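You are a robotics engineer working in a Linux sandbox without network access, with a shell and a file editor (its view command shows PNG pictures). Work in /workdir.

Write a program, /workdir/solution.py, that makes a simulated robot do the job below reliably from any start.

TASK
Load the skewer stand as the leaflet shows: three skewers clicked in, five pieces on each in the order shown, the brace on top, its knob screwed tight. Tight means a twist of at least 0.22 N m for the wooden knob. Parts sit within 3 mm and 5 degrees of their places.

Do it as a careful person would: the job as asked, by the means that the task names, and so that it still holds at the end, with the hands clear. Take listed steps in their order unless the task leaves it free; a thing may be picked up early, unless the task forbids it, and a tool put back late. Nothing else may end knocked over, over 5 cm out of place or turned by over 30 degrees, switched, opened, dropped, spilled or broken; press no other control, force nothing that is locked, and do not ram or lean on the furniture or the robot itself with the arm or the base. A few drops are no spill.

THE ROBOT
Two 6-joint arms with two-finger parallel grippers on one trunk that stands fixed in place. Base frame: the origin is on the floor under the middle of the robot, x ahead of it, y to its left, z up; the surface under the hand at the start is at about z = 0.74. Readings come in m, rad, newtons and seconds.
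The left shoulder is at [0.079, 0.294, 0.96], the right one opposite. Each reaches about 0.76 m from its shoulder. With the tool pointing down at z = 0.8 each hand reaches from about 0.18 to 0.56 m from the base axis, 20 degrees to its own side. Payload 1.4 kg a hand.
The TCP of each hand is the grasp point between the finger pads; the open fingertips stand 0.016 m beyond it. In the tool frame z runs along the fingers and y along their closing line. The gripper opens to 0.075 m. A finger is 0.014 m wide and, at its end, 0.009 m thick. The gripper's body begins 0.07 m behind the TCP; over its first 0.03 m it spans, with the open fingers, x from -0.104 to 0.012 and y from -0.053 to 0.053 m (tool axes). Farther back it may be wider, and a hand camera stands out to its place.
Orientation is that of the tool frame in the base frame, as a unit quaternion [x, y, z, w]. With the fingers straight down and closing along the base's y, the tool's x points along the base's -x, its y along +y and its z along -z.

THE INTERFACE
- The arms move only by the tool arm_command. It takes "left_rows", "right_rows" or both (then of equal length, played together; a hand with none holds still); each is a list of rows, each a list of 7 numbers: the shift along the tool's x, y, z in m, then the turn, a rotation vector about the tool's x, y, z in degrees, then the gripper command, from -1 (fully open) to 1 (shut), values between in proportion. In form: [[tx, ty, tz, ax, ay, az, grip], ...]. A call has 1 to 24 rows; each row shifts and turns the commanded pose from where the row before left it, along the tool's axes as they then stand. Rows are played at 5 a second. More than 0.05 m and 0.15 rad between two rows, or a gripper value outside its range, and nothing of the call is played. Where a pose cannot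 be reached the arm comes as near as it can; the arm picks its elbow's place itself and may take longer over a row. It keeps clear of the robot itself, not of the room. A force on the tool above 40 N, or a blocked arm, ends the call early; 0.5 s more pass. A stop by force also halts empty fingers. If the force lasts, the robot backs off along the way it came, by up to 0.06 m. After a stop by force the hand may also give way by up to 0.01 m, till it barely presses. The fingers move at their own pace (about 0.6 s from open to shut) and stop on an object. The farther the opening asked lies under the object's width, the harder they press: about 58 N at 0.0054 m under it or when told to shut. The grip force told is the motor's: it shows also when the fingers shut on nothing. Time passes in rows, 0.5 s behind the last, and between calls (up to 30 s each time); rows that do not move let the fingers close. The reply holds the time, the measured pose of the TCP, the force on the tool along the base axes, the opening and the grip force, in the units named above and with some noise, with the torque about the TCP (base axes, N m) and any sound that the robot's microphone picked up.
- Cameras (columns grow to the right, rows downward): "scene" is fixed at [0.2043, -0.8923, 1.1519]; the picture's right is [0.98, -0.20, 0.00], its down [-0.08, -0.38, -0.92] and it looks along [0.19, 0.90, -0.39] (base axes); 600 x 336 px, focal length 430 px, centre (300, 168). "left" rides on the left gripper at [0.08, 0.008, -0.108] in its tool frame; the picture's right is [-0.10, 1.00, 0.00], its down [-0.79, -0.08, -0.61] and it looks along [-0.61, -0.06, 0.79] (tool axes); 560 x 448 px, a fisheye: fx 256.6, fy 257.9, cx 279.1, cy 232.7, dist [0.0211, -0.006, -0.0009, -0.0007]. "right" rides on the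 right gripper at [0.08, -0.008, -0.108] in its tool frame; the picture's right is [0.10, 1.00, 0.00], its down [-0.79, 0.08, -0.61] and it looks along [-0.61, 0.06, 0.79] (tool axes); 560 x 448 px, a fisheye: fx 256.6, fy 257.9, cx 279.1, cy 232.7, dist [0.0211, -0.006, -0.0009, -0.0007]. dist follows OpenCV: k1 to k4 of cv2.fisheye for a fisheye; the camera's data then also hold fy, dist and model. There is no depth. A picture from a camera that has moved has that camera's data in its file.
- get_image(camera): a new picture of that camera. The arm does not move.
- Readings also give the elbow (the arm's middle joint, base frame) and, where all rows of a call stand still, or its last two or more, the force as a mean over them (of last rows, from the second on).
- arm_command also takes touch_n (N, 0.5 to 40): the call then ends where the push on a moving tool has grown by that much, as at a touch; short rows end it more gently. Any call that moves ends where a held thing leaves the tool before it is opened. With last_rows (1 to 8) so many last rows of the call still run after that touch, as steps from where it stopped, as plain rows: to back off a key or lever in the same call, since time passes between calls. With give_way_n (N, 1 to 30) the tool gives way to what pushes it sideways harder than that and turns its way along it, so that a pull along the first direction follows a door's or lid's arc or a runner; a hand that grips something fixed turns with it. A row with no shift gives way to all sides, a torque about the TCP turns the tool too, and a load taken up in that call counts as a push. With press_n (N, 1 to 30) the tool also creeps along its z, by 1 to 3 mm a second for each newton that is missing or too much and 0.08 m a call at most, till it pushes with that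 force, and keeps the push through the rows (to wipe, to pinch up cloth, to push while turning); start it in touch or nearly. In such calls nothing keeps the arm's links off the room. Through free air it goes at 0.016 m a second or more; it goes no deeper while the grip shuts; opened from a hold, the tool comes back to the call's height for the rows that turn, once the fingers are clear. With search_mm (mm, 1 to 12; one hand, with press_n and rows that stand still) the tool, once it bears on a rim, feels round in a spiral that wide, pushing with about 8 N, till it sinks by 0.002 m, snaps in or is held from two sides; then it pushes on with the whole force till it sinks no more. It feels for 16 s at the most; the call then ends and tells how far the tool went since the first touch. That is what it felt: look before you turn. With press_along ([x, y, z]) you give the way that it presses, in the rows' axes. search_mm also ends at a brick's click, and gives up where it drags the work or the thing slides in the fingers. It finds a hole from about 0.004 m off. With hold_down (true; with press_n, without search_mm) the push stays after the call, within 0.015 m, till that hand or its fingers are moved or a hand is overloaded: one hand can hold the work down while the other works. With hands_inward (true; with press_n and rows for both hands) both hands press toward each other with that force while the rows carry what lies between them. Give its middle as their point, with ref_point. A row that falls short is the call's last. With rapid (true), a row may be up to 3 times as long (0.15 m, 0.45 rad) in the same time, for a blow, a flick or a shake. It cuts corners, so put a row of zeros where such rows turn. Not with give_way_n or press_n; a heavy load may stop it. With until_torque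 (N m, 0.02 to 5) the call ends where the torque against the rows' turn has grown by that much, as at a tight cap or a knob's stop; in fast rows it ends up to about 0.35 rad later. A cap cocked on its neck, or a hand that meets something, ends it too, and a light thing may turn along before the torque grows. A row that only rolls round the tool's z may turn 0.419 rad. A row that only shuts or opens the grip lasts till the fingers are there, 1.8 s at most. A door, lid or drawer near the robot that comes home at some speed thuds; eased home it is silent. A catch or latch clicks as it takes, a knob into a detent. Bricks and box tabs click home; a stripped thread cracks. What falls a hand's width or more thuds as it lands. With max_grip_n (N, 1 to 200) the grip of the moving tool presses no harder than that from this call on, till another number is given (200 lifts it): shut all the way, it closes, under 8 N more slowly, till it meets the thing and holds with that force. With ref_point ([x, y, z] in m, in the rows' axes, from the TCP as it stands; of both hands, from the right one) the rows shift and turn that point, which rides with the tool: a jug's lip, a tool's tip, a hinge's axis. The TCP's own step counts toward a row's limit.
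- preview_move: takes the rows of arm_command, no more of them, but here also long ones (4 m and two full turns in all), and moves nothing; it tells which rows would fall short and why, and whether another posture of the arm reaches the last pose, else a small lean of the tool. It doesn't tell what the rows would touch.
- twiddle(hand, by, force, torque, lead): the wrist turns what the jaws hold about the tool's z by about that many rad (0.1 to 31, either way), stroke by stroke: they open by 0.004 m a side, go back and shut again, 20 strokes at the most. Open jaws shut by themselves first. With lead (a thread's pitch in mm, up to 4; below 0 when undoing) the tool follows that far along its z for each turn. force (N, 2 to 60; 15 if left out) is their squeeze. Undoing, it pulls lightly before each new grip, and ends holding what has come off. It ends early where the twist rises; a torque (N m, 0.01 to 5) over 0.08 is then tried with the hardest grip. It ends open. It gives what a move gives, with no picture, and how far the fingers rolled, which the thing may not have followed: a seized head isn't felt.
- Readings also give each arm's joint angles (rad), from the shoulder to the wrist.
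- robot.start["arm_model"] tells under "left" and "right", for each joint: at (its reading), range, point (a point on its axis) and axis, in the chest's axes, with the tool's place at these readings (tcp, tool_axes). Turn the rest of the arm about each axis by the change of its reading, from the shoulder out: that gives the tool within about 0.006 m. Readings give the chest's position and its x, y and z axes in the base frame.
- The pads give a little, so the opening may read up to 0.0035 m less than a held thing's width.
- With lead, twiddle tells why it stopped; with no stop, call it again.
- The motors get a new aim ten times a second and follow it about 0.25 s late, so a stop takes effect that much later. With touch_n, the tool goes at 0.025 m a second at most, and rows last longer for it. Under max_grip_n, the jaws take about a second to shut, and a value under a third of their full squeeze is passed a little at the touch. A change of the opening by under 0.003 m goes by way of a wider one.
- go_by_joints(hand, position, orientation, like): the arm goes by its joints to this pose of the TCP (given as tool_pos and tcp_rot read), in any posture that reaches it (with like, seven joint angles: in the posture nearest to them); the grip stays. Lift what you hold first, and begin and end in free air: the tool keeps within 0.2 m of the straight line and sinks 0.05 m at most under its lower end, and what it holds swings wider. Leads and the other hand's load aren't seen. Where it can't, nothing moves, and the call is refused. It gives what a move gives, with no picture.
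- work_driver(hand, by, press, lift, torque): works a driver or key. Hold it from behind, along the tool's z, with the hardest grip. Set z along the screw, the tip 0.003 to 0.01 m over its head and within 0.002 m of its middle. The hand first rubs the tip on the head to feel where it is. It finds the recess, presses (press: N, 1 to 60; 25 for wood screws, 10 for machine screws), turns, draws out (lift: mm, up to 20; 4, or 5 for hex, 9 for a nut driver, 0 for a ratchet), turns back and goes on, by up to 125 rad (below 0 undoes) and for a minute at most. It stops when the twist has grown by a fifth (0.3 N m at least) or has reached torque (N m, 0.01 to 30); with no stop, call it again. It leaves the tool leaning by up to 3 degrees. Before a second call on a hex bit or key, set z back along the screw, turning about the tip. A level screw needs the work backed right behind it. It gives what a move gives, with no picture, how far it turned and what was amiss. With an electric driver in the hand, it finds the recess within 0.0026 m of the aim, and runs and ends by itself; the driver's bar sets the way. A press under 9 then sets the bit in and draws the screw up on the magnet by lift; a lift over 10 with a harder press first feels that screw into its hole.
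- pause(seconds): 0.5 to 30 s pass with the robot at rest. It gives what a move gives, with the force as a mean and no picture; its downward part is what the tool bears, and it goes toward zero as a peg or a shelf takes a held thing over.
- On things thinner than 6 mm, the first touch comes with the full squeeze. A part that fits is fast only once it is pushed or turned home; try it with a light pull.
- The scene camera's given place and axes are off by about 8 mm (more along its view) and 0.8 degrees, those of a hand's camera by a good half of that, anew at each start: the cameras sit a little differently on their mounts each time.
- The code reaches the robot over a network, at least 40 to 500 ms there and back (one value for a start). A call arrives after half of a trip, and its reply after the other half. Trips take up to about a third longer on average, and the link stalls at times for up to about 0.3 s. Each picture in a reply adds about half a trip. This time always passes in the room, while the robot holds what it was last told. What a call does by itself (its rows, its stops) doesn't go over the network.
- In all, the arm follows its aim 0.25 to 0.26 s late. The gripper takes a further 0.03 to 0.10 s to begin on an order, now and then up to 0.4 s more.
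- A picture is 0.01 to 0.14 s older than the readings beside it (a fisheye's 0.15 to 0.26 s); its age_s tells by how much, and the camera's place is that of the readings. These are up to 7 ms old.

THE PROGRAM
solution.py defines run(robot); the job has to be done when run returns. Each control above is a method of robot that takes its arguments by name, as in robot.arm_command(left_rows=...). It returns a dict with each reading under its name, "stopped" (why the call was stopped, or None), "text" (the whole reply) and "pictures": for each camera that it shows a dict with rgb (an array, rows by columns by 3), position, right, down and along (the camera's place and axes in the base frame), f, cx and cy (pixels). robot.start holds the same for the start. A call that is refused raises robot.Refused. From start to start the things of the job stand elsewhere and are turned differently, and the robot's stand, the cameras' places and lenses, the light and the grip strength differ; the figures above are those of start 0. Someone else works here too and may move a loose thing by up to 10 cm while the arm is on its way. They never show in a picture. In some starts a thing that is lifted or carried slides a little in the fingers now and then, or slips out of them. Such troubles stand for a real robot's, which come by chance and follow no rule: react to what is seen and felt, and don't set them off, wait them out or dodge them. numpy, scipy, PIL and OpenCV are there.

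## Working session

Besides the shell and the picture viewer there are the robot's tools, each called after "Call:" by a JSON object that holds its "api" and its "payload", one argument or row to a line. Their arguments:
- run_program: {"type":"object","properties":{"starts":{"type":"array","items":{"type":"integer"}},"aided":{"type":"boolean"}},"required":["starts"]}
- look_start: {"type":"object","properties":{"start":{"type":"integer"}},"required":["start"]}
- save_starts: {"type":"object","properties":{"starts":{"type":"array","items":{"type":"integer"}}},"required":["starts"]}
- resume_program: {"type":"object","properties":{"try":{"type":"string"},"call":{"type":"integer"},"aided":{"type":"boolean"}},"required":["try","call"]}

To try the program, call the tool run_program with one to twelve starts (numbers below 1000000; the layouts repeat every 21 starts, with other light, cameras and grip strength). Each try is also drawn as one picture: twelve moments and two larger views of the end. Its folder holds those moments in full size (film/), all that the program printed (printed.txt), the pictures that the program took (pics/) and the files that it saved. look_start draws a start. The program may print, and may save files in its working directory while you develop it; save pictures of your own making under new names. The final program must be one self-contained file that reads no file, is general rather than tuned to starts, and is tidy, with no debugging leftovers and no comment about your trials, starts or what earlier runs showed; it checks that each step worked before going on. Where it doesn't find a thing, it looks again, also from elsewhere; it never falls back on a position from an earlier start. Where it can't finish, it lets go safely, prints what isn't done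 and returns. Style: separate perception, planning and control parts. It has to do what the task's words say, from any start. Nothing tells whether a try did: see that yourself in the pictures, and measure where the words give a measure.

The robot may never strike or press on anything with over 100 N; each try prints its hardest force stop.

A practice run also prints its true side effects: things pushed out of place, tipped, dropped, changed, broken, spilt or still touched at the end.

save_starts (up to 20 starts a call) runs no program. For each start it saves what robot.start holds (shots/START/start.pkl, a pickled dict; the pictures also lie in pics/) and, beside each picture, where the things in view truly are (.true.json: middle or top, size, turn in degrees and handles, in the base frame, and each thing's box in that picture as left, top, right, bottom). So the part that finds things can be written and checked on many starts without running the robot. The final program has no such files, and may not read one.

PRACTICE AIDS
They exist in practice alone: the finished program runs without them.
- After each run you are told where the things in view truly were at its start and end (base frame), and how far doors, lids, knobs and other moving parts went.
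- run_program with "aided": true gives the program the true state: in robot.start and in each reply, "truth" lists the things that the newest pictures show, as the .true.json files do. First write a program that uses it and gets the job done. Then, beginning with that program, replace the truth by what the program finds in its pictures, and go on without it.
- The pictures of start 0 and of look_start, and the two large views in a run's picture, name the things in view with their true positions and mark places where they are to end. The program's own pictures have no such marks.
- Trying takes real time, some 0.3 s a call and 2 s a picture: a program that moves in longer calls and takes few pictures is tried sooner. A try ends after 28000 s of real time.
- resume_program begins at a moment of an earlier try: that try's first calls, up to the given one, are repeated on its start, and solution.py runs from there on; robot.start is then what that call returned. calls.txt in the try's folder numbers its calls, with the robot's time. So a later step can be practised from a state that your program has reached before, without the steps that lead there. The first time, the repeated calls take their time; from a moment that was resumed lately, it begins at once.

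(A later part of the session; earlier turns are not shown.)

View /workdir/runs/040_start303/film.png

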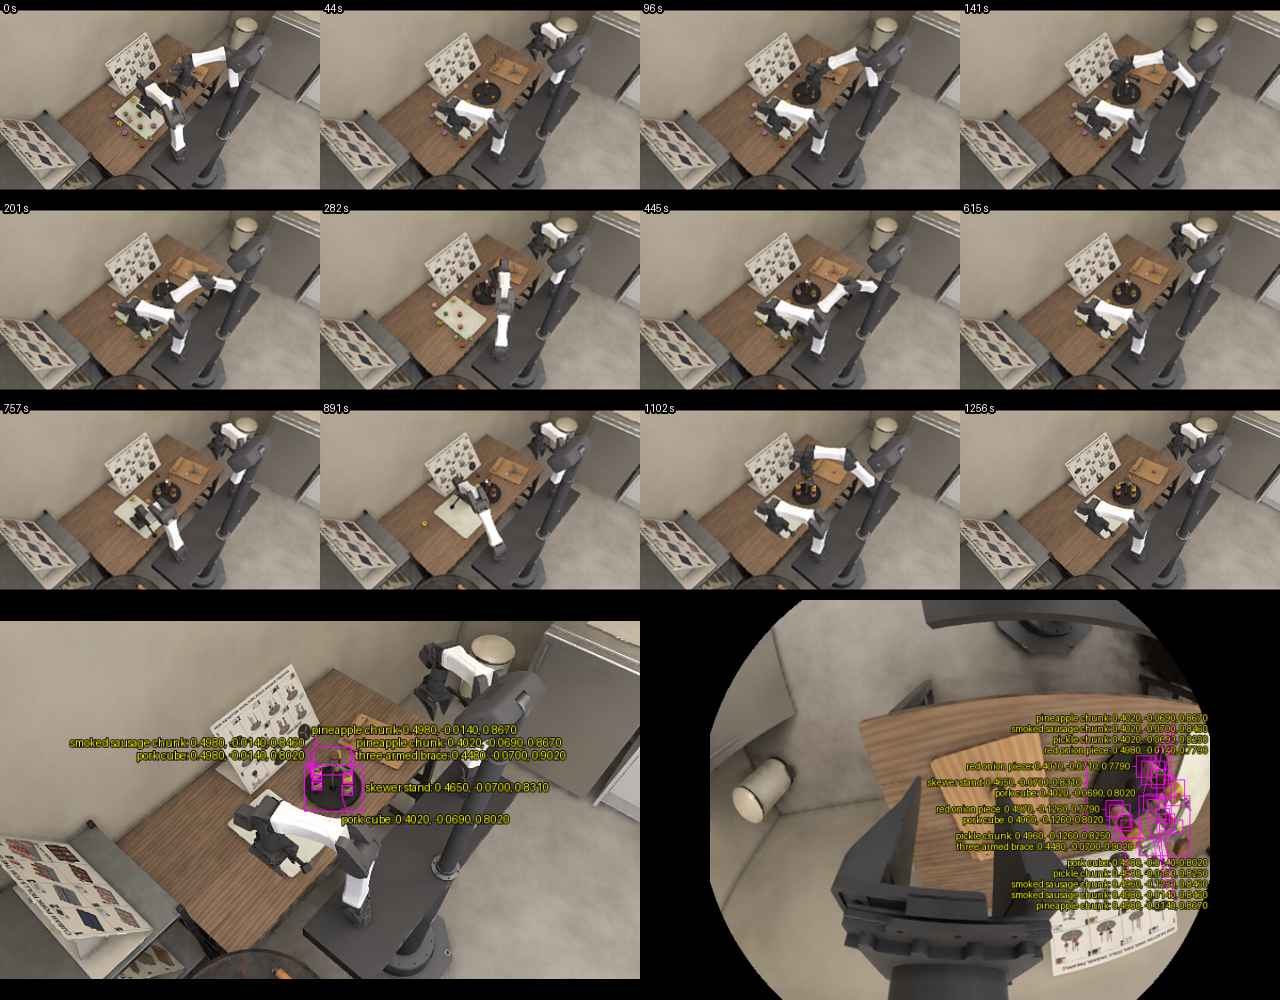

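```bash
cd /workdir/dev; sed -n 1,360p m4_things.py
```

```text
# ======================================================================================
# Perception: the things on the table
# ======================================================================================

TABLE = 0.74
BOARD = 10 * MM

SOCKETS = 64 * MM * heading(np.array([180, 60, -60]) * DEG)
SOCKET_TOP = 26.5 * MM
COLLAR_TOP = 30.5 * MM
SKEWER_LENGTH = 147 * MM
SHOULDER_TOP = 155.5 * MM
BRACE_TOP = 169.5 * MM
STUD_TOP = 182 * MM
TRAY = 5 * MM
RIM_PARTS = [Part("dark", lathe((107.8, 18.4), (99, 0), corners=120), 17.4 * MM)]
SOCKET_PARTS = [Part("brass", lathe((10.8, 5), (10.8, 26.4)) + at, 12 * MM) for at in SOCKETS]
POST_PARTS = [Part(None, lathe((4.9, 20), (4.9, 154.5)), 30 * MM), Part(None, lathe((10.1, 154.5), (10.1, 155.4))),
              Part(None, lathe((3.65, 155.4), (3.65, 181.9)))]
SHAFT = lathe((2.95, 0), (2.95, 136.6), (0.4, 146.8), corners=16)
PEG = Pose([-0.045, 0, 0.026])
HOLDER = Pose([0.1025, 0, 0.02])
HOLDER_SIZE = (34, 164)
TABLE_SIZE = (620, 1200)
BOARD_SIZES = {"white": (319.6, 209.7), "wood": (269.5, 189.7)}


def on_table(xy, yaw=0.0, height=0.0):
    return Pose([xy[0], xy[1], TABLE + height], about(2, yaw))


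def board_parts(name):
    return [Part(name, slab(*BOARD_SIZES[name], 12, (0, 0), (0, 10)), 9 * MM)]


def spins(period):
    """Turns about a thing's axis that leave it looking the same; a period of 0 stands for a round thing."""
    return Pose(np.zeros(3), about(2, np.arange(0, 2 * np.pi - 0.01, period or 15 * DEG)))


class Kind:
    """A sort of loose thing, in its own frame with z along its axis.

    parts give its outline and holes what shows besides from close by, pucks (x, y, z, radius, half height)
    enclose it, width is what the jaws span, tips the heights at which the fingertips may end, symmetry the turn
    after which it looks the same (0 if round), and skin the ranges of hue and chroma by which it is known.
    It can be gripped alike in each of the attitudes in sides, at the cost in skews.
    """

    def __init__(self, name, parts, pucks, width, tips, symmetry=0, skin=None, holes=()):
        self.name, self.parts, self.holes, self.symmetry, self.skin = name, parts, list(holes), symmetry * DEG, skin
        self.pucks, self.width, self.tips = np.array(pucks, float) * MM, width * MM, np.array(tips) * MM
        self.body = np.vstack([part.body for part in parts])
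        self.height = np.ptp(self.body[:, 2])
        self.foot = (self.pucks[:, 2] - self.pucks[:, 4]).min() * UP
        self.opening = self.width + 14 * MM
        self.twins = self.sides = spins(self.symmetry)
        self.skews = 0.0

    def matches(self, view, pixels):
        """Whether the patch that the pixels span has this kind's skin."""
        hue, chroma = view.skin(pixels)
        return self.skin[0] < hue < self.skin[1] and self.skin[2] < chroma < self.skin[3]

    def close_up(self, view, pose):
        """The parts that show from close by."""
        return self.parts + self.holes

    def like(self, pose, other):
        """Of the poses in which the thing looks the same as in pose, the one turned most like other."""
        twins = pose @ self.twins
        twin = twins[np.sum(twins.R * other.R, (1, 2)).argmax()]
        return twin if self.symmetry else Pose(twin.p, turn_onto(other.axis, twin.axis) @ other.R)


class Piece(Kind):
    """A piece of food: round or square with rounded edges, a hole along its axis, and alike at both ends."""

    def __init__(self, name, material, width, height, corner, edge, skin):
        rounding = [(edge, -height / 2), (0.3 * edge, 0.3 * edge - height / 2), (0, edge - height / 2)]
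        body = slab(width, width, corner, *rounding, *[(inset, -z) for inset, z in rounding])
        super().__init__(name, [Part(material, body)], [(0, 0, 0, norm(body[:, :2]).max() / MM, height / 2)], width,
                         [z - height / 2 for z in (12, 8, 3.5) if height - z > 6.5], 90 * (corner < width / 2), skin)
        self.twins, self.sides = (Pose(np.zeros(3), np.vstack([R, about(0, np.pi) @ R])) for R in (self.twins.R, spins(0).R))
        spans = np.ptp(self.sides.inverse().points(body)[..., 1], axis=-1)
        self.skews = 3 * ramp(spans - self.width, 0.5 * MM, 6.5 * MM)
        self.opening = max(self.opening, spans.max() + 10 * MM)

    def close_up(self, view, pose):
        facing = unit(view.pose.p - pose.p) @ pose.axis
        hole = Part(None, lathe((4.5, np.sign(facing) * self.height / 2 / MM)))
        return self.parts + [hole] * int(abs(facing) > 0.3)


PIECES = [Piece("onion", "onion", 34.7, 18, 17.35, 1.3, (-48, -15, 0.2, 1.5)),
          Piece("pork", "meat", 30.5, 27, 7.8, 2.0, (8, 28, 0.2, 0.44)),
          Piece("pickle", "pickle", 29.0, 19, 14.5, 1.4, (86, 115, 0.45, 1.5)),
          Piece("sausage", "meat", 30.8, 23, 15.4, 1.2, (10, 30, 0.44, 1.2)),
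          Piece("pineapple", "pineapple", 30.7, 20, 6.4, 2.2, (72, 85, 0.55, 1.5))]
SKEWER = Kind("skewer", [Part("steel", lathe((10.3, -0.6))), Part(None, SHAFT, 8 * MM)],
              [(0, 0, -2, 9.5, 2), (0, 0, -12, 5, 5)] + [(0, 0, z, 3, 10) for z in range(17, 138, 20)], 5.8, (90, 100))
BRACE_ARM = slab(44, 12.7, 0.1, (0, 5.1)) + [0.035, 0, 0]
BRACE = Kind("brace", [Part("steel", lathe((15.1, 14.2)))]
             + [Part("steel", BRACE_ARM @ about(2, bearing(at)).T) for at in SOCKETS]
             + [Part("steel", lathe((10.25, 5.9)) + at) for at in SOCKETS],
             [(0, 0, 7, 15, 7)] + [(*at[:2] * f / MM, 3, 9.8, 3) for at in SOCKETS for f in (0.4, 0.7, 1)],
             29, (6.5,), 120,
             holes=[Part(None, lathe((4.7, 14.21)))] + [Part(None, lathe((4.3, 5.91)) + at) for at in SOCKETS])
KNOB = Kind("knob", [Part("knob", lathe((10.4, -12.3), (17.6, -6.4), (17.6, 4.3), (16.2, 6.4))),
                     Part(None, lathe((10.4, -27), (10.4, -12.3)))],
            [(0, 0, -1, 17.6, 7.4), (0, 0, -17.5, 10.4, 9.5)], 35, (-6,), 0, (32, 44, 0.4, 0.9))
STUD = Kind("stud", POST_PARTS[2:], [(0, 0, 169, 3.65, 13)], 7.3, (159, 171.5))
WANTED = {SKEWER: 3, **{kind: 3 for kind in PIECES}, BRACE: 1, KNOB: 1}


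class Thing:
    def __init__(self, kind, pose):
        self.kind, self.pose = kind, pose


class Load(Thing):
    """A thing in the jaws: its pose in the tool frame, that pose as it was taken, and whether it has bumped since."""

    def __init__(self, kind, pose, bumped=False):
        super().__init__(kind, pose)
        self.taken, self.bumped = pose, bumped

    @property
    def askew(self):
        """Whether its axis has slid out past the fingertips or, for the knob, whose tilt shows poorly, has pivoted."""
        pivoted = self.kind is KNOB and angle_between(self.pose.axis, self.taken.axis) > 10 * DEG
        return pivoted or self.pose.point(self.pose.inverse().point(ANCHOR) * UP)[0] > 6.5 * MM


def guess_stand(view):
    """A rough pose of the stand, from brass sockets on a dark tray."""
    spots = []
    for blob in view.blobs("brass"):
        spot = view.on_level(blob.mean(0), TABLE + 0.018)
        around = spot + 0.03 * heading(np.arange(12) * np.pi / 6)
        if 0.2 < spot[0] < 0.7 and abs(spot[1]) < 0.45 and view.at("dark", around).mean() > 0.6:
            spots.append(spot)
    disc = lathe((35, 18), (90, 18), corners=18)
    best, least = None, 0.75
    for a, b in itertools.permutations(spots, 2):
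        if abs(norm(b - a) - norm(SOCKETS[1] - SOCKETS[0])) < 0.025:
            yaw = bearing(b - a) - bearing(SOCKETS[1] - SOCKETS[0])
            middle = (a + b) / 2 - about(2, yaw) @ (SOCKETS[0] + SOCKETS[1]) / 2
            pose = on_table(middle, wrap(yaw, 120 * DEG))
            points = pose.points(disc)
            score = view.at("dark", points)[view.sees(points)].sum() / max(view.sees(points).sum(), 20)
            if score > least:
                best, least = pose, score
    return best


def fit_from_afar(view, parts, pose, doubt, reaches):
    """A fixed thing in a picture whose own pose is uncertain by doubt (shift, turn)."""
    relative = view.pose.inverse() @ pose
    return Fit([view], parts, lambda x: view.pose.nudged(-x) @ relative, np.repeat(doubt, 3), reaches)


def plan_view(views, material, height, step):
    """A map of the table: grid points at a height, and how much they look like the material."""
    flat = np.mgrid[0.13:0.88:step, -0.70:0.66:step].transpose(1, 2, 0)
    grid = np.dstack([flat, np.full(flat.shape[:2], TABLE + height)])
    total, weights = 0.0, 1e-9
    for view in views:
        uv, sight = view.project(grid), grid - view.pose.p
        weight = (sample(view.free, uv) > 0.99) * (sight[..., 2] / norm(sight) ** 2) ** 4
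        total, weights = total + sample(view.colour(material), uv) * weight, weights + weight
    return grid, (total / weights).astype(np.float32)


def best_match(grid, plan, pattern, radius, yaws):
    """Where a pattern (a function of x and y: 1 on the material, -1 off it) suits a map best, and how well."""
    step = grid[1, 0, 0] - grid[0, 0, 0]
    count = int(radius / step)
    offsets = np.mgrid[-count:count + 1, -count:count + 1].transpose(1, 2, 0) * step
    best = (-np.inf, None)
    for yaw in yaws:
        wanted = pattern(*np.moveaxis(offsets @ about(2, yaw)[:2, :2], 2, 0))
        kernel = (wanted > 0) / np.sum(wanted > 0) - (wanted < 0) / np.sum(wanted < 0)
        score = cv2.filter2D(plan, -1, kernel.astype(np.float32), borderType=cv2.BORDER_CONSTANT)
        at = np.unravel_index(score.argmax(), score.shape)
        if score[at] > best[0]:
            best = (score[at], Pose(grid[at], about(2, yaw)))
    return best


def find_rectangle(views, material, height, size, step, yaws):
    """How well a rectangle of the material (size in mm) shows at a height, and its pose."""
    half = np.array(size) * MM / 2

    def pattern(x, y):
        outside = np.maximum(abs(x) - half[0], abs(y) - half[1])
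        return -np.sign(outside) * (abs(outside) < 0.03)

    return best_match(*plan_view(views, material, height, step), pattern, norm(half + 0.03), yaws)


def outside_of(pose, size, at):
    """How far points lie outside a rectangle (size in mm), seen from above."""
    return (abs(((at - pose.p) @ pose.R)[..., :2]) - np.array(size) * MM / 2).max(-1)


def find_board(views, name):
    score, pose = find_rectangle(views, name, BOARD, BOARD_SIZES[name], 0.004, np.arange(-90, 90, 3) * DEG)
    fit = fit_pose(views, board_parts(name), pose.shifted(-BOARD * UP), (0.01, 1e-5, 1e-5, 3 * DEG), (8, 4))
    return fit.pose if score > 0.4 else None


def find_leaflet(views, stand):
    """The middle of the leaflet's foot, the edge of the paper beyond the stand."""
    grid, plan = plan_view(views, "white", 0.0, 0.004)
    ahead = grid - stand.p
    plan *= (abs(ahead[..., 0] - 0.24) < 0.14) & (abs(ahead[..., 1]) < 0.4)
    return best_match(grid, plan, lambda x, y: np.sign(x) * (abs(x) < 0.016) * (abs(y) < 0.21), 0.22,
                      np.arange(-30, 31, 2) * DEG)[1]


def find_brace(views, table):
    def pattern(x, y):
        along, across = (np.stack([x, y], -1) @ axes[:, :2].T / 0.064 for axes in (SOCKETS, np.cross(UP, SOCKETS)))
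        outside = np.hypot(along - np.clip(along, 0, 0.066), across).min(-1) - 0.006
        return (outside < 0) * 1.0 - ((outside > 0.006) & (outside < 0.02))

    plans = [plan_view(views, "steel", height, 0.003) for height in (0.011, 0.031)]
    guesses = [best_match(grid, plan * (outside_of(table, TABLE_SIZE, grid) < 0), pattern, 0.095, np.arange(0, 120, 5) * DEG)[1]
               for grid, plan in plans]
    fit = max((fit_pose(views, BRACE.parts, guess.shifted(-0.005 * UP), (0.005, 0.006, 6 * DEG, 5 * DEG), (7, 4, 3, 2))
               for guess in guesses), key=lambda fit: fit.support)
    return [Thing(BRACE, fit.pose)] if fit.agreement > 0.45 else []


def find_skewers(views, board):
    """The skewers that stand in the holder on the wooden board."""
    fits = [fit_pose(views, SKEWER.parts[:1], board @ HOLDER @ Pose([0, y, 0.0145]), (0.003, 1e-5, 1e-5, 1e-5), (4, 2))
            for y in (0.055, 0.0, -0.055)]
    return [Thing(SKEWER, fit.pose) for fit in fits if fit.agreement > 0.15]


def spot(view, kinds):
    """(kind, middle) for each patch that has the colour and about the size of a thing on the table."""
    spots = []
    for kind in kinds:
        for blob in view.blobs(kind.name, 30):
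            at = view.on_level(blob.mean(0), TABLE + (0.022 if kind is KNOB else BOARD / 2 + kind.height / 2))
            if kind.matches(view, blob) and 0.15 < at[0] < 0.9 and abs(at[1]) < 0.7:
                rim = silhouette(view, Pose(at), kind.parts[0].body)[1]
                size = len(blob) / cv2.contourArea(rim.astype(np.float32))
                if (0.25 if kind is KNOB else 0.5) < size < 1.5 and sample(view.free, rim).mean() > 0.85:
                    spots.append((kind, at))
    return spots


def gather(views, kinds, stand):
    """(kind, middle, views that show it) for each thing spotted, the best attested first."""
    groups = []
    for view in views:
        for kind, at in spot(view, kinds):
            if norm(stand.points(SOCKETS)[:, :2] - at[:2]).min() < 0.022:
                continue
            sight = at - view.pose.p
            entry = (at, (sight[2] / norm(sight) ** 2) ** 4, view)
            group = next((g for k, g in groups if k is kind and norm(g[0][0] - at) < 0.024), None)
            if group is None:
                groups.append((kind, [entry]))
            else:
                group.append(entry)
                group.sort(key=lambda e: -e[1])
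    groups.sort(key=lambda item: -sum(e[1] ** 0.25 for e in item[1]))
    return [(kind, np.average([e[0] for e in group], 0, [e[1] for e in group]), [e[2] for e in group])
            for kind, group in groups]


def hole_evidence(views, kind, pose):
    """How clearly a dark hole shows where a piece at pose would have one, from 0 to 1."""
    if kind not in PIECES:
        return 0.7
    evidence, weights = 0.0, 0.1
    for view in views:
        facing = unit(view.pose.p - pose.p) @ pose.axis
        z = np.sign(facing) * kind.height / 2 / MM
        hole, flesh = (view.at("shade", pose.points(lathe((r, z), corners=10))).mean() for r in (1.5, 8))
        weight = max(abs(facing) - 0.25, 0)
        evidence, weights = evidence + weight * np.clip((hole - flesh) / 0.4, 0, 1), weights + weight
    return evidence / weights


def fit_resting(views, kind, at, R, level, tilt_spread, reaches=(5, 3, 2)):
    """Fits a thing whose lowest point rests at level, starting from the attitude R."""
    def place(x):
        turned = turn(x[3:]) @ R
        return Pose([at[0] + x[0], at[1] + x[1], level + x[2] - (kind.body @ turned[2]).min()], turned)

    spread = [0.008, 0.008, 1.2 * MM, tilt_spread, tilt_spread, 25 * DEG]
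    return Fit(views, kind.parts, place, spread, reaches)


def resting_poses(views, kind, at, levels, by_edge):
    """How a piece or the knob near at may lie: (score, pose) for flat, leaning and on its side, the best first."""
    def best(attitudes, levels, tilt_spread, penalty):
        fits = [fit_resting(views, kind, start(level), R, level, tilt_spread) for R in attitudes for level in levels]
        scores = [fit.agreement + 0.3 * hole_evidence(views, kind, fit.pose) for fit in fits]
        return max(scores) - penalty, fits[np.argmax(scores)].pose

    def start(level):
        return at if len(views) > 1 else views[0].on_level(views[0].project(at), level + kind.height / 2)

    yaws = [about(2, yaw * DEG) for yaw in ((0, 30, 60) if kind.symmetry else (0,))]
    ways = [about(2, azimuth * DEG) for azimuth in range(0, 360, 45)]
    found = [best(yaws + [about(0, np.pi)] * (kind is KNOB), levels, 0.3 * DEG, 0.0)]
    if found[0][0] < 1.08:
        leaning_ = [way @ about(1, 25 * DEG) @ way.T @ found[0][1].R for way in ways[::2]]
        lying = [way @ about(1, 70 * DEG) for way in ways] if kind is KNOB else [way @ about(1, np.pi / 2) for way in ways[:4]]
        found += [best(leaning_, levels[:1], 15 * DEG, 0.07 if by_edge else 0.2), best(lying, levels, 3 * DEG, 0.07)]
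    return sorted(found, key=lambda item: -item[0])


class Landmark:
    """A fixed outline for the bundle adjustment; spread is (level shift, height, tilt, turn)."""

    def __init__(self, parts, pose, spread=(0.03, 1e-5, 1e-5, 10 * DEG)):
        self.parts, self.pose, self.spread = parts, pose, np.array(spread)[[0, 0, 1, 2, 2, 3]]


def adjust(views, landmarks, arms, reach, matches=None):
    """Bundle adjustment: the joint errors of the given arms, the views' poses and the landmarks' poses together."""
    if matches is None:
        matches = [(i, j, trace(view, mark.pose, mark.parts, reach))
                   for i, view in enumerate(views) for j, mark in enumerate(landmarks)]
    rows = [(np.full(found.sum(), i), np.full(found.sum(), j), points[found],
             unit(np.cross(*(views[i].rays(edge[found] + k * normal[found, ::-1] * [1, -1]) for k in (0, 1))))
             @ views[i].pose.R * views[i].focal[0])
            for i, j, (points, edge, normal, found) in matches if found.sum() > max(8, 0.5 * len(found))]
    if not rows:
        return
    seen_in, part_of, points, planes = (np.concatenate(column) for column in zip(*rows))
    q, mounts = np.array([view.q for view in views]), stack([view.mount for view in views])
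    read = stack([view.kin.true_pose(view.q) for view in views])
    places, freedom = stack([mark.pose for mark in landmarks]), np.array([mark.spread for mark in landmarks])
    slack = np.repeat([0.8 * MM, 0.15 * DEG], 3)
    sizes = np.cumsum([len(arms) * len(Kinematics.ERROR_SPREAD), 6 * len(views)])

    def unpack(x):
        errors, strays, moves = np.split(x, sizes)
        errors = errors.reshape(-1, len(Kinematics.ERROR_SPREAD)) * Kinematics.ERROR_SPREAD
        tools = Pose(read.p, read.R)
        for kin, error in zip(arms, errors):
            own = np.array([view.kin is kin for view in views])
            tool = kin.true_pose(q[own], error)
            tools.p[own], tools.R[own] = tool.p, tool.R
        return errors, (tools @ mounts).nudged(strays.reshape(-1, 6) * slack), places.nudged(moves.reshape(-1, 6) * freedom)

    def misses(x):
        _, cameras, poses = unpack(x)
        relative = (cameras[:, None].inverse() @ poses[None])[seen_in, part_of]
        return np.sum(unit(relative.point(points)) * planes, 1)
```

```bash
cd /workdir/dev; sed -n 361,690p m4_things.py
```

```text
    start = np.concatenate([*(kin.error / Kinematics.ERROR_SPREAD for kin in arms), np.zeros(6 * len(views + landmarks))])
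    errors, cameras, poses = unpack(descend(misses, start, reach, len(points))[0])
    for kin, error in zip(arms, errors):
        kin.error = error
    for i, view in enumerate(views):
        view.pose = cameras[i]
    for j, mark in enumerate(landmarks):
        mark.pose = poses[j]


def calibrate(views):
    """Finds the arms' joint errors from the survey.

    Returns the poses of the stand and the boards, and whether the stand kept its place all through the views.
    """
    parts, guesses, matches = RIM_PARTS + SOCKET_PARTS, [], []
    for i, view in enumerate(views):
        guess = guess_stand(view)
        fit = guess and fit_from_afar(view, parts, guess, (0.02, 4 * DEG), (12, 8, 4, 2))
        if fit and fit.agreement > 0.55:
            guesses.append(guess)
            matches.append((i, 0, trace(view, fit.pose, parts, 2)))
    arms = list(dict.fromkeys(views[i].kin for i, *_ in matches))
    if len(arms) < 2:
        return None, {}, False
    stand = Landmark(parts, on_table(np.median([guess.p for guess in guesses], 0), bearing(guesses[0].R[:, 0])))
    for reach in (60, 4):
        adjust(views, [stand], arms, reach, matches)
    pose, boards = register(views, stand, arms)
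    print('    steady', [round(fit_pose([views[i]], parts, pose, (MM, MM, 1e-5, 1e-5), (2,)).agreement, 2) for i, *_ in matches])  #DEV
    return pose, boards, all(fit_pose([views[i]], parts, pose, (MM, MM, 1e-5, 1e-5), (2,)).agreement > 0.3 for i, *_ in matches)


def register(views, stand, arms=()):
    """Makes the views agree on the stand (a landmark), the boards and the pieces; returns the first two's poses."""
    boards = {name: find_board(views, name) for name in BOARD_SIZES}
    boards = {name: Landmark(board_parts(name), pose) for name, pose in boards.items() if pose}
    landmarks = [stand, *boards.values()]
    adjust(views, landmarks, arms, 6)
    for kind, at, shown in gather(views, PIECES, stand.pose)[:15]:
        fit = max((fit_pose(shown, kind.parts, Pose(at, about(2, yaw * DEG)), (0.006, 0.005, 1e-4, 25 * DEG), (5, 3))
                   for yaw in ((0, 30, 60) if kind.symmetry else (0,))), key=lambda fit: fit.support)
        if len(shown) > 2 and fit.agreement > 0.6:
            landmarks.append(Landmark(kind.parts, fit.pose, (0.02, 3 * MM, 1e-4, 5 * DEG)))
    for reach in (3, 2):
        adjust(views, landmarks, arms, reach)
    return stand.pose, {name: board.pose for name, board in boards.items()}


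def colour_share(views, thing):
    """How much of a thing's middle shows its material in most views; not a number where it is out of sight."""
    material, points = thing.kind.parts[0].material, thing.pose.points(0.6 * thing.kind.parts[0].body)
    shares = [view.at(material, points[view.sees(points)]).mean() for view in views if view.sees(points).mean() > 0.7]
    return np.median(shares) if shares else np.nan


def refit(view, kind, pose, spread, frame=None, roughly=True):
    """A thing from close by; spread is how far it may have shifted (mm) and turned (degrees) in frame."""
    spread = np.array(spread) * np.repeat([MM, DEG], 3)
    return track(view, kind.close_up(view, pose), pose, frame or Pose(pose.p), spread, kind in PIECES, roughly)


def fit_in_hand(view, load):
    """How a thing sits in the jaws: mostly as it was taken, but it may have slid down or pivoted."""
    kind, tool, taken = load.kind, view.tool, view.tool @ load.taken
    across = unit(np.cross(tool.R[:, 1], taken.axis))
    grip = Pose(tool.point(ANCHOR), np.transpose([across, np.cross(taken.axis, across), taken.axis]))

    def moved(pivot=0, drop=0, twist=0):
        return grip @ Pose(-drop * MM * UP, about(1, pivot * DEG) @ about(2, twist * DEG)) @ grip.inverse() @ taken

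    def merit(fit):
        shift = (fit.pose @ taken.inverse()).point(grip.p) - grip.p
        return fit.merit - 12 * norm(shift) - 0.004 / DEG * angle_between(fit.pose.axis, taken.axis)

    firm = (1.8, 1.5, 3, 3, 4, 6)
    if kind is SKEWER:
        firm = (1.2, 1, 1.5, 2, 3, 1) if load.bumped else (1.2, 1, 5, 2, 0.7, 1)
    fits = [refit(view, kind, taken, firm, grip, roughly=False)]
    fits += [refit(view, kind, moved(twist=twist), firm, grip) for twist in ((0, -11, 11, -22, 22) if kind is BRACE else (0,))]
    if kind.skin or max(fit.agreement for fit in fits) < 0.62:
        starts = [tool @ load.pose, moved(drop=8), moved(drop=16), *map(moved, (-26, -12, 12, 26))]
        fits += [refit(view, kind, start, (3, 1.5, 5, 3, 8, 10), grip) for start in starts]
    return max(fits, key=merit)


class Scene:
    """What is known of the table: the fixed things, the loose ones, what the stand carries and the grasps tried so far."""

    def __init__(self, views, stand, boards):
        self.stand, self.boards = stand, boards
        self.table = find_rectangle(views, "table", 0.0, TABLE_SIZE, 0.006, np.arange(-10, 11) * DEG)[1]
        self.leaflet = find_leaflet(views, stand)
        self.loose, self.fitted, self.tried = [], [], []
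        self.take_stock(views)

    def with_stand_at(self, pose):
        """The scene once the stand, with whatever lies in its tray, has been carried to pose."""
        scene, carry = copy.copy(self), pose @ self.stand.inverse()
        scene.stand = pose
        scene.loose = [Thing(thing.kind, carry @ thing.pose) if self.in_tray(thing.pose.p) else thing for thing in self.loose]
        return scene

    def in_tray(self, at):
        return norm((at - self.stand.p)[:2]) < 0.1

    def of_kind(self, kind):
        return [thing for thing in self.loose if thing.kind is kind]

    def lacking(self, kind):
        """How many things of a kind are yet to go on the stand."""
        return WANTED[kind] - sum(thing.kind is kind for thing in self.fitted)

    @property
    def next_kind(self):
        return next((kind for kind in WANTED if self.lacking(kind)), None)

    def seats(self, kind):
        """Where on the stand, in its frame, the things of a kind that are lacking belong."""
        if kind in (BRACE, KNOB):
            return [(SHOULDER_TOP if kind is BRACE else BRACE_TOP) * UP - kind.foot]
        return [at + self.stack_top(socket) * UP - kind.foot * (kind in PIECES) for socket, at in enumerate(SOCKETS)
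                if all(thing.kind is not kind for thing in self.on_socket(socket))]

    def on_socket(self, socket):
        """The skewer and the pieces on a socket, from the bottom up."""
        return [thing for thing in self.fitted if norm(thing.pose.p[:2] - SOCKETS[socket, :2]) < 0.01]

    def stack_top(self, socket):
        return COLLAR_TOP + sum(thing.kind.height for thing in self.on_socket(socket)[1:])

    def brace_on_peg(self):
        return any(norm(thing.pose.p - (self.boards["wood"] @ PEG).p) < 0.015 for thing in self.of_kind(BRACE))

    def over_edge(self, at, names=tuple(BOARD_SIZES)):
        """How far a point lies outside the nearest board, seen from above."""
        return min(outside_of(self.boards[name], BOARD_SIZES[name], at) for name in names)

    def off_table(self, at):
        return outside_of(self.table, TABLE_SIZE, at)

    def by_edge(self, at):
        """Whether a thing near at has a board's edge, the tray's rim or a socket to lean on."""
        from_rim = norm((at - self.stand.p)[:2]) - 0.104
        return min(abs(self.over_edge(at)), abs(from_rim), norm((at - self.stand.points(SOCKETS))[:, :2]).min() - 0.01) < 0.022

    def levels(self, at):
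        """The heights of the surfaces on which a thing near at may rest, the lowest first."""
        if self.in_tray(at):
            return [TABLE + TRAY]
        return [TABLE] * int(self.over_edge(at) > -0.012) + [TABLE + BOARD] * int(self.over_edge(at) < 0.008)

    def settled(self, pose):
        """The pose with a slight tilt taken out: what doesn't lean clearly, or has no edge to lean on, lies flat."""
        upright, limit = np.sign(pose.axis[2]) * UP, (9 if self.by_edge(pose.p) else 16) * DEG
        flat = Pose(pose.p, turn_onto(pose.axis, upright) @ pose.R)
        return flat if angle_between(pose.axis, upright) < limit else pose

    def grounded(self, kind, pose):
        """The pose moved onto what is below if it is nearly there, for an arm's errors make things seem too high or low."""
        gap = min((pose.points(kind.body)[:, 2].min() - level for level in self.levels(pose.p)), key=abs)
        return pose.shifted(-gap * UP) if kind.skin and abs(gap) < 0.009 else pose

    def stand_parts(self):
        """The outline of the stand as it now is."""
        parts = RIM_PARTS + POST_PARTS
        for socket, at in enumerate(SOCKETS):
            count, collar = len(self.on_socket(socket)), at + COLLAR_TOP * UP
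            shaft = Part(None, SHAFT + collar, self.stack_top(socket) + 6 * MM)
            bare = Part("steel", SKEWER.parts[0].body + collar)
            parts = parts + ([SOCKET_PARTS[socket]], [shaft, bare], [shaft])[min(count, 2)]
        if not self.lacking(BRACE):
            parts = [part for part in parts if part is not POST_PARTS[2]] + [Part(None, lathe((3.65, 170), (3.65, 181.9)))]
            parts += [Part(part.material, part.body + SHOULDER_TOP * UP) for part in BRACE.parts]
        return parts

    def stand_in(self, view):
        """The stand's pose as one view has it, or None if it isn't where it was."""
        fit = fit_pose([self.past_the_stacks(view)], self.stand_parts(), self.stand,
                       (4 * MM, 3 * MM, 0.25 * DEG, 0.25 * DEG), (8, 4, 2, 2))
        print('    stand', fit.x[:3] / MM, fit.x[3:] / DEG, 'agree %.2f' % fit.agreement)  #DEV
        return fit.pose if fit.agreement > 0.35 else None

    def past_the_stacks(self, view):
        """The view without the pieces on the skewers."""
        return view.without([(self.stand @ thing.pose).points(1.1 * thing.kind.body)
                             for thing in self.fitted if thing.kind in PIECES])

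    def past_the_stand(self, view):
        """The view without the stand's post, its sockets and what it carries."""
        bodies = [part.body for part in POST_PARTS + SOCKET_PARTS]
        bodies += [thing.pose.points(1.15 * part.body) for thing in self.fitted for part in thing.kind.parts]
        return view.without([self.stand.points(body) for body in bodies])

    def past_the_others(self, view, at):
        """The view without the stand, the pieces that lie nearer than at, and a board or the holder that at lies behind."""
        sight = at - view.pose.p
        bodies = [other.pose.points(1.15 * other.kind.body) for other in self.loose
                  if other.kind.skin and norm(other.pose.p - view.pose.p) < norm(sight) - 0.01 and norm(other.pose.p - at) > 0.015]
        ahead = at - unit(sight) * (0.015 + 0.01 / max(abs(unit(sight)[2]), 0.2))
        for name, pose in self.boards.items():
            if self.over_edge(at, [name]) > 0.012 and self.over_edge(ahead, [name]) < 0:
                near = pose.inverse().point(at)
                bodies.append(pose.points(np.clip(board_parts(name)[0].body, near - 0.06, near + 0.06)))
        holder = self.boards["wood"] @ HOLDER
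        beyond, eye = holder.inverse().points([at, view.pose.p])[:, 0]
        if beyond * eye < 0 and outside_of(holder, HOLDER_SIZE, at) > 0:
            bodies.append(holder.points(slab(*HOLDER_SIZE, 1, (0, -10), (0, 11))))
        return self.past_the_stand(view).without(bodies)

    def renew(self, views):
        """Finds everything anew, from views that cover the table."""
        self.follow_stand(views)
        masked = [self.past_the_stacks(view) for view in views]
        self.stand, boards = register(masked, Landmark(self.stand_parts(), self.stand, (0.01, 1e-5, 1e-5, DEG)))
        self.boards.update(boards)
        for view, registered in zip(views, masked):
            view.pose = registered.pose
        self.take_stock(views)

    def follow_stand(self, views):
        """Finds the stand again, wherever it has been moved to."""
        def pattern(x, y):
            return np.sign(0.105 - np.hypot(x, y)) * (np.hypot(x, y) < 0.125)

        middle = best_match(*plan_view(views, "dark", 0.012, 0.004), pattern, 0.13, [0.0])[1].p
        guesses = [on_table(middle, bearing(self.stand.R[:, 0]) + yaw * DEG) for yaw in range(-48, 61, 12)]
        fits = [fit_pose(views, self.stand_parts(), guess, (0.008, 1e-5, 1e-5, 5 * DEG), (8, 4, 2))
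                for guess in [self.stand, *guesses]]
        best = max(fits, key=lambda fit: fit.support * (1 + 0.1 * (fit is fits[0])))
        print('    follow stand', (best.pose.p - self.stand.p) / MM, [round(fit.agreement, 2) for fit in fits])  #DEV
        if best.agreement > 0.3:
            self.stand = best.pose

    def take_stock(self, views):
        """Finds all the loose things anew, and any piece that has fallen onto its skewer."""
        kind = self.next_kind
        if kind in PIECES:
            self.fitted += [Thing(kind, Pose(at)) for at in self.seats(kind)
                            if colour_share(views, Thing(kind, self.stand @ Pose(at))) > 0.5]
        views, known = [self.past_the_stand(view) for view in views], self.loose
        self.loose = find_brace(views, self.table) if self.lacking(BRACE) else []
        if self.lacking(SKEWER):
            self.loose += find_skewers(views, self.boards["wood"])
        for kinds in (PIECES, [KNOB]):
            self.look_for(views, kinds)
        for thing in known:
            if len(self.of_kind(thing.kind)) < self.lacking(thing.kind) and self._vacant(thing.kind, thing.pose.p):
                self.loose.append(thing)

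    def look_for(self, views, kinds):
        """Adds the pieces or the knob that the views show where none is known."""
        finds = []
        for kind, at, shown in gather(views, [kind for kind in kinds if self.lacking(kind)], self.stand):
            paper = self.leaflet.inverse().point(at)
            if (paper[0] < 0.005 or abs(paper[1]) > 0.22) and self.off_table(at) < 0.005 and self._vacant(kind, at):
                shown = [self.past_the_others(view, at) for view in shown[:5]]
                score, pose = resting_poses(shown, kind, at, self.levels(at), self.by_edge(at))[0]
                finds.append((score + 0.1 * len(shown[:4]), score, Thing(kind, self.settled(pose))))
        for attested, score, thing in sorted(finds, key=lambda find: -find[0]):
            surplus = len(self.of_kind(thing.kind)) >= self.lacking(thing.kind)
            if (score > 0.9 if surplus else attested > 0.8) and self._vacant(thing.kind, thing.pose.p):
                self.loose.append(thing)
                print('    new', thing.kind.name, thing.pose.p / MM, 'tilt %.0f score %.2f %.0f' % (angle_between(thing.pose.axis, UP) / DEG, score, (attested - score) * 10))  #DEV

    def _vacant(self, kind, at):
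        return all(norm((thing.pose.p - at)[:2]) > (0.032 if kind is KNOB else 0.022)
                   for thing in self.loose if thing.kind.skin or thing.kind is kind)

    def update(self, view):
        """Drops the things that a view shows to be gone, and adds those that it shows anew."""
        for thing in [thing for thing in self.loose if thing.kind.skin and norm(thing.pose.p - view.pose.p) < 0.33]:
            if colour_share([self.past_the_others(view, thing.pose.p)], thing) < 0.1:
                print('    gone', thing.kind.name, thing.pose.p / MM)  #DEV
                self.loose.remove(thing)
        self.look_for([self.past_the_stand(view)], PIECES + [KNOB])

    def examine(self, view, thing):
        """Refits a loose thing from close by, unless it is hidden, and drops it if it isn't there or is something else.

        Returns its pose as this view has it.
        """
        kind, view = thing.kind, self.past_the_others(view, thing.pose.p)
        if kind.skin and view.sees(thing.pose.points(kind.parts[0].body)).mean() < 0.4:
            return thing.pose
        spread = (5, 5, 2, 1, 1, 1) if kind is SKEWER else (5, 5, 2, 4, 4, 5)
        starts = [thing.pose]
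        if kind.skin:
            spots = [at for _, at in spot(view, [kind]) if norm(at - thing.pose.p) < 0.03]
            at = min(spots, key=lambda at: norm(at - thing.pose.p), default=thing.pose.p)
            starts += [kind.like(pose, thing.pose)
                       for _, pose in resting_poses([view], kind, at, self.levels(at), self.by_edge(at))]
        fits = [refit(view, kind, start, spread) for start in starts]
        print('    ways', ['%.0f: %.2f' % (angle_between(fit.pose.axis, UP) / DEG, fit.agreement) for fit in fits])  #DEV

        def merit(fit):
            unpropped = 0.5 < abs(fit.pose.axis[2]) < 0.96 and not self.by_edge(fit.pose.p)
            return fit.merit + 0.07 * (fit is fits[0]) + 0.15 * (hole_evidence([view], kind, fit.pose) - unpropped)

        fit = max(fits, key=merit)
        was = thing.pose  #DEV
        seen = fit.pose if kind is BRACE else self.settled(fit.pose)
        thing.pose = self.grounded(kind, seen)
        print('    examine', (thing.pose.p - was.p) / MM, 'tilt %.0f agree %.2f' % (angle_between(fit.pose.axis, UP) / DEG, fit.agreement))  #DEV
        outline = silhouette(view, fit.pose, 0.85 * kind.body)[1]
        looks = [piece for piece in PIECES if kind in PIECES and self.lacking(piece) and piece.matches(view, outline)]
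        if fit.agreement < 0.3 or looks and kind not in looks:
            print('    looks', [k.name for k in looks], view.skin(outline))  #DEV
            self.loose.remove(thing)
            self.loose += [Thing(other, thing.pose) for other in looks if other is not kind]
        return seen

    def shows(self, view, thing):
        """Whether a view bears out that a thing is in its place on the stand."""
        stand = self.stand_in(view) or self.stand
        pose = stand @ thing.pose
        if thing.kind.skin:
            behind = thing.kind in PIECES and (view.pose.p - pose.p)[:2] @ (stand.p - pose.p)[:2] > 0
            post = [stand.points(part.body) for part in POST_PARTS] if behind else []
            share = colour_share([view.without(post)], Thing(thing.kind, pose))
            print('    shows', share)  #DEV
            return not share < 0.2
        fit = refit(view, thing.kind, pose, (1, 1, 2, 2, 2, 2))
        print('    shows', fit.x[:3] / MM, fit.x[3:] / DEG, 'agree %.2f' % fit.agreement)  #DEV
        return fit.agreement > 0.25
```

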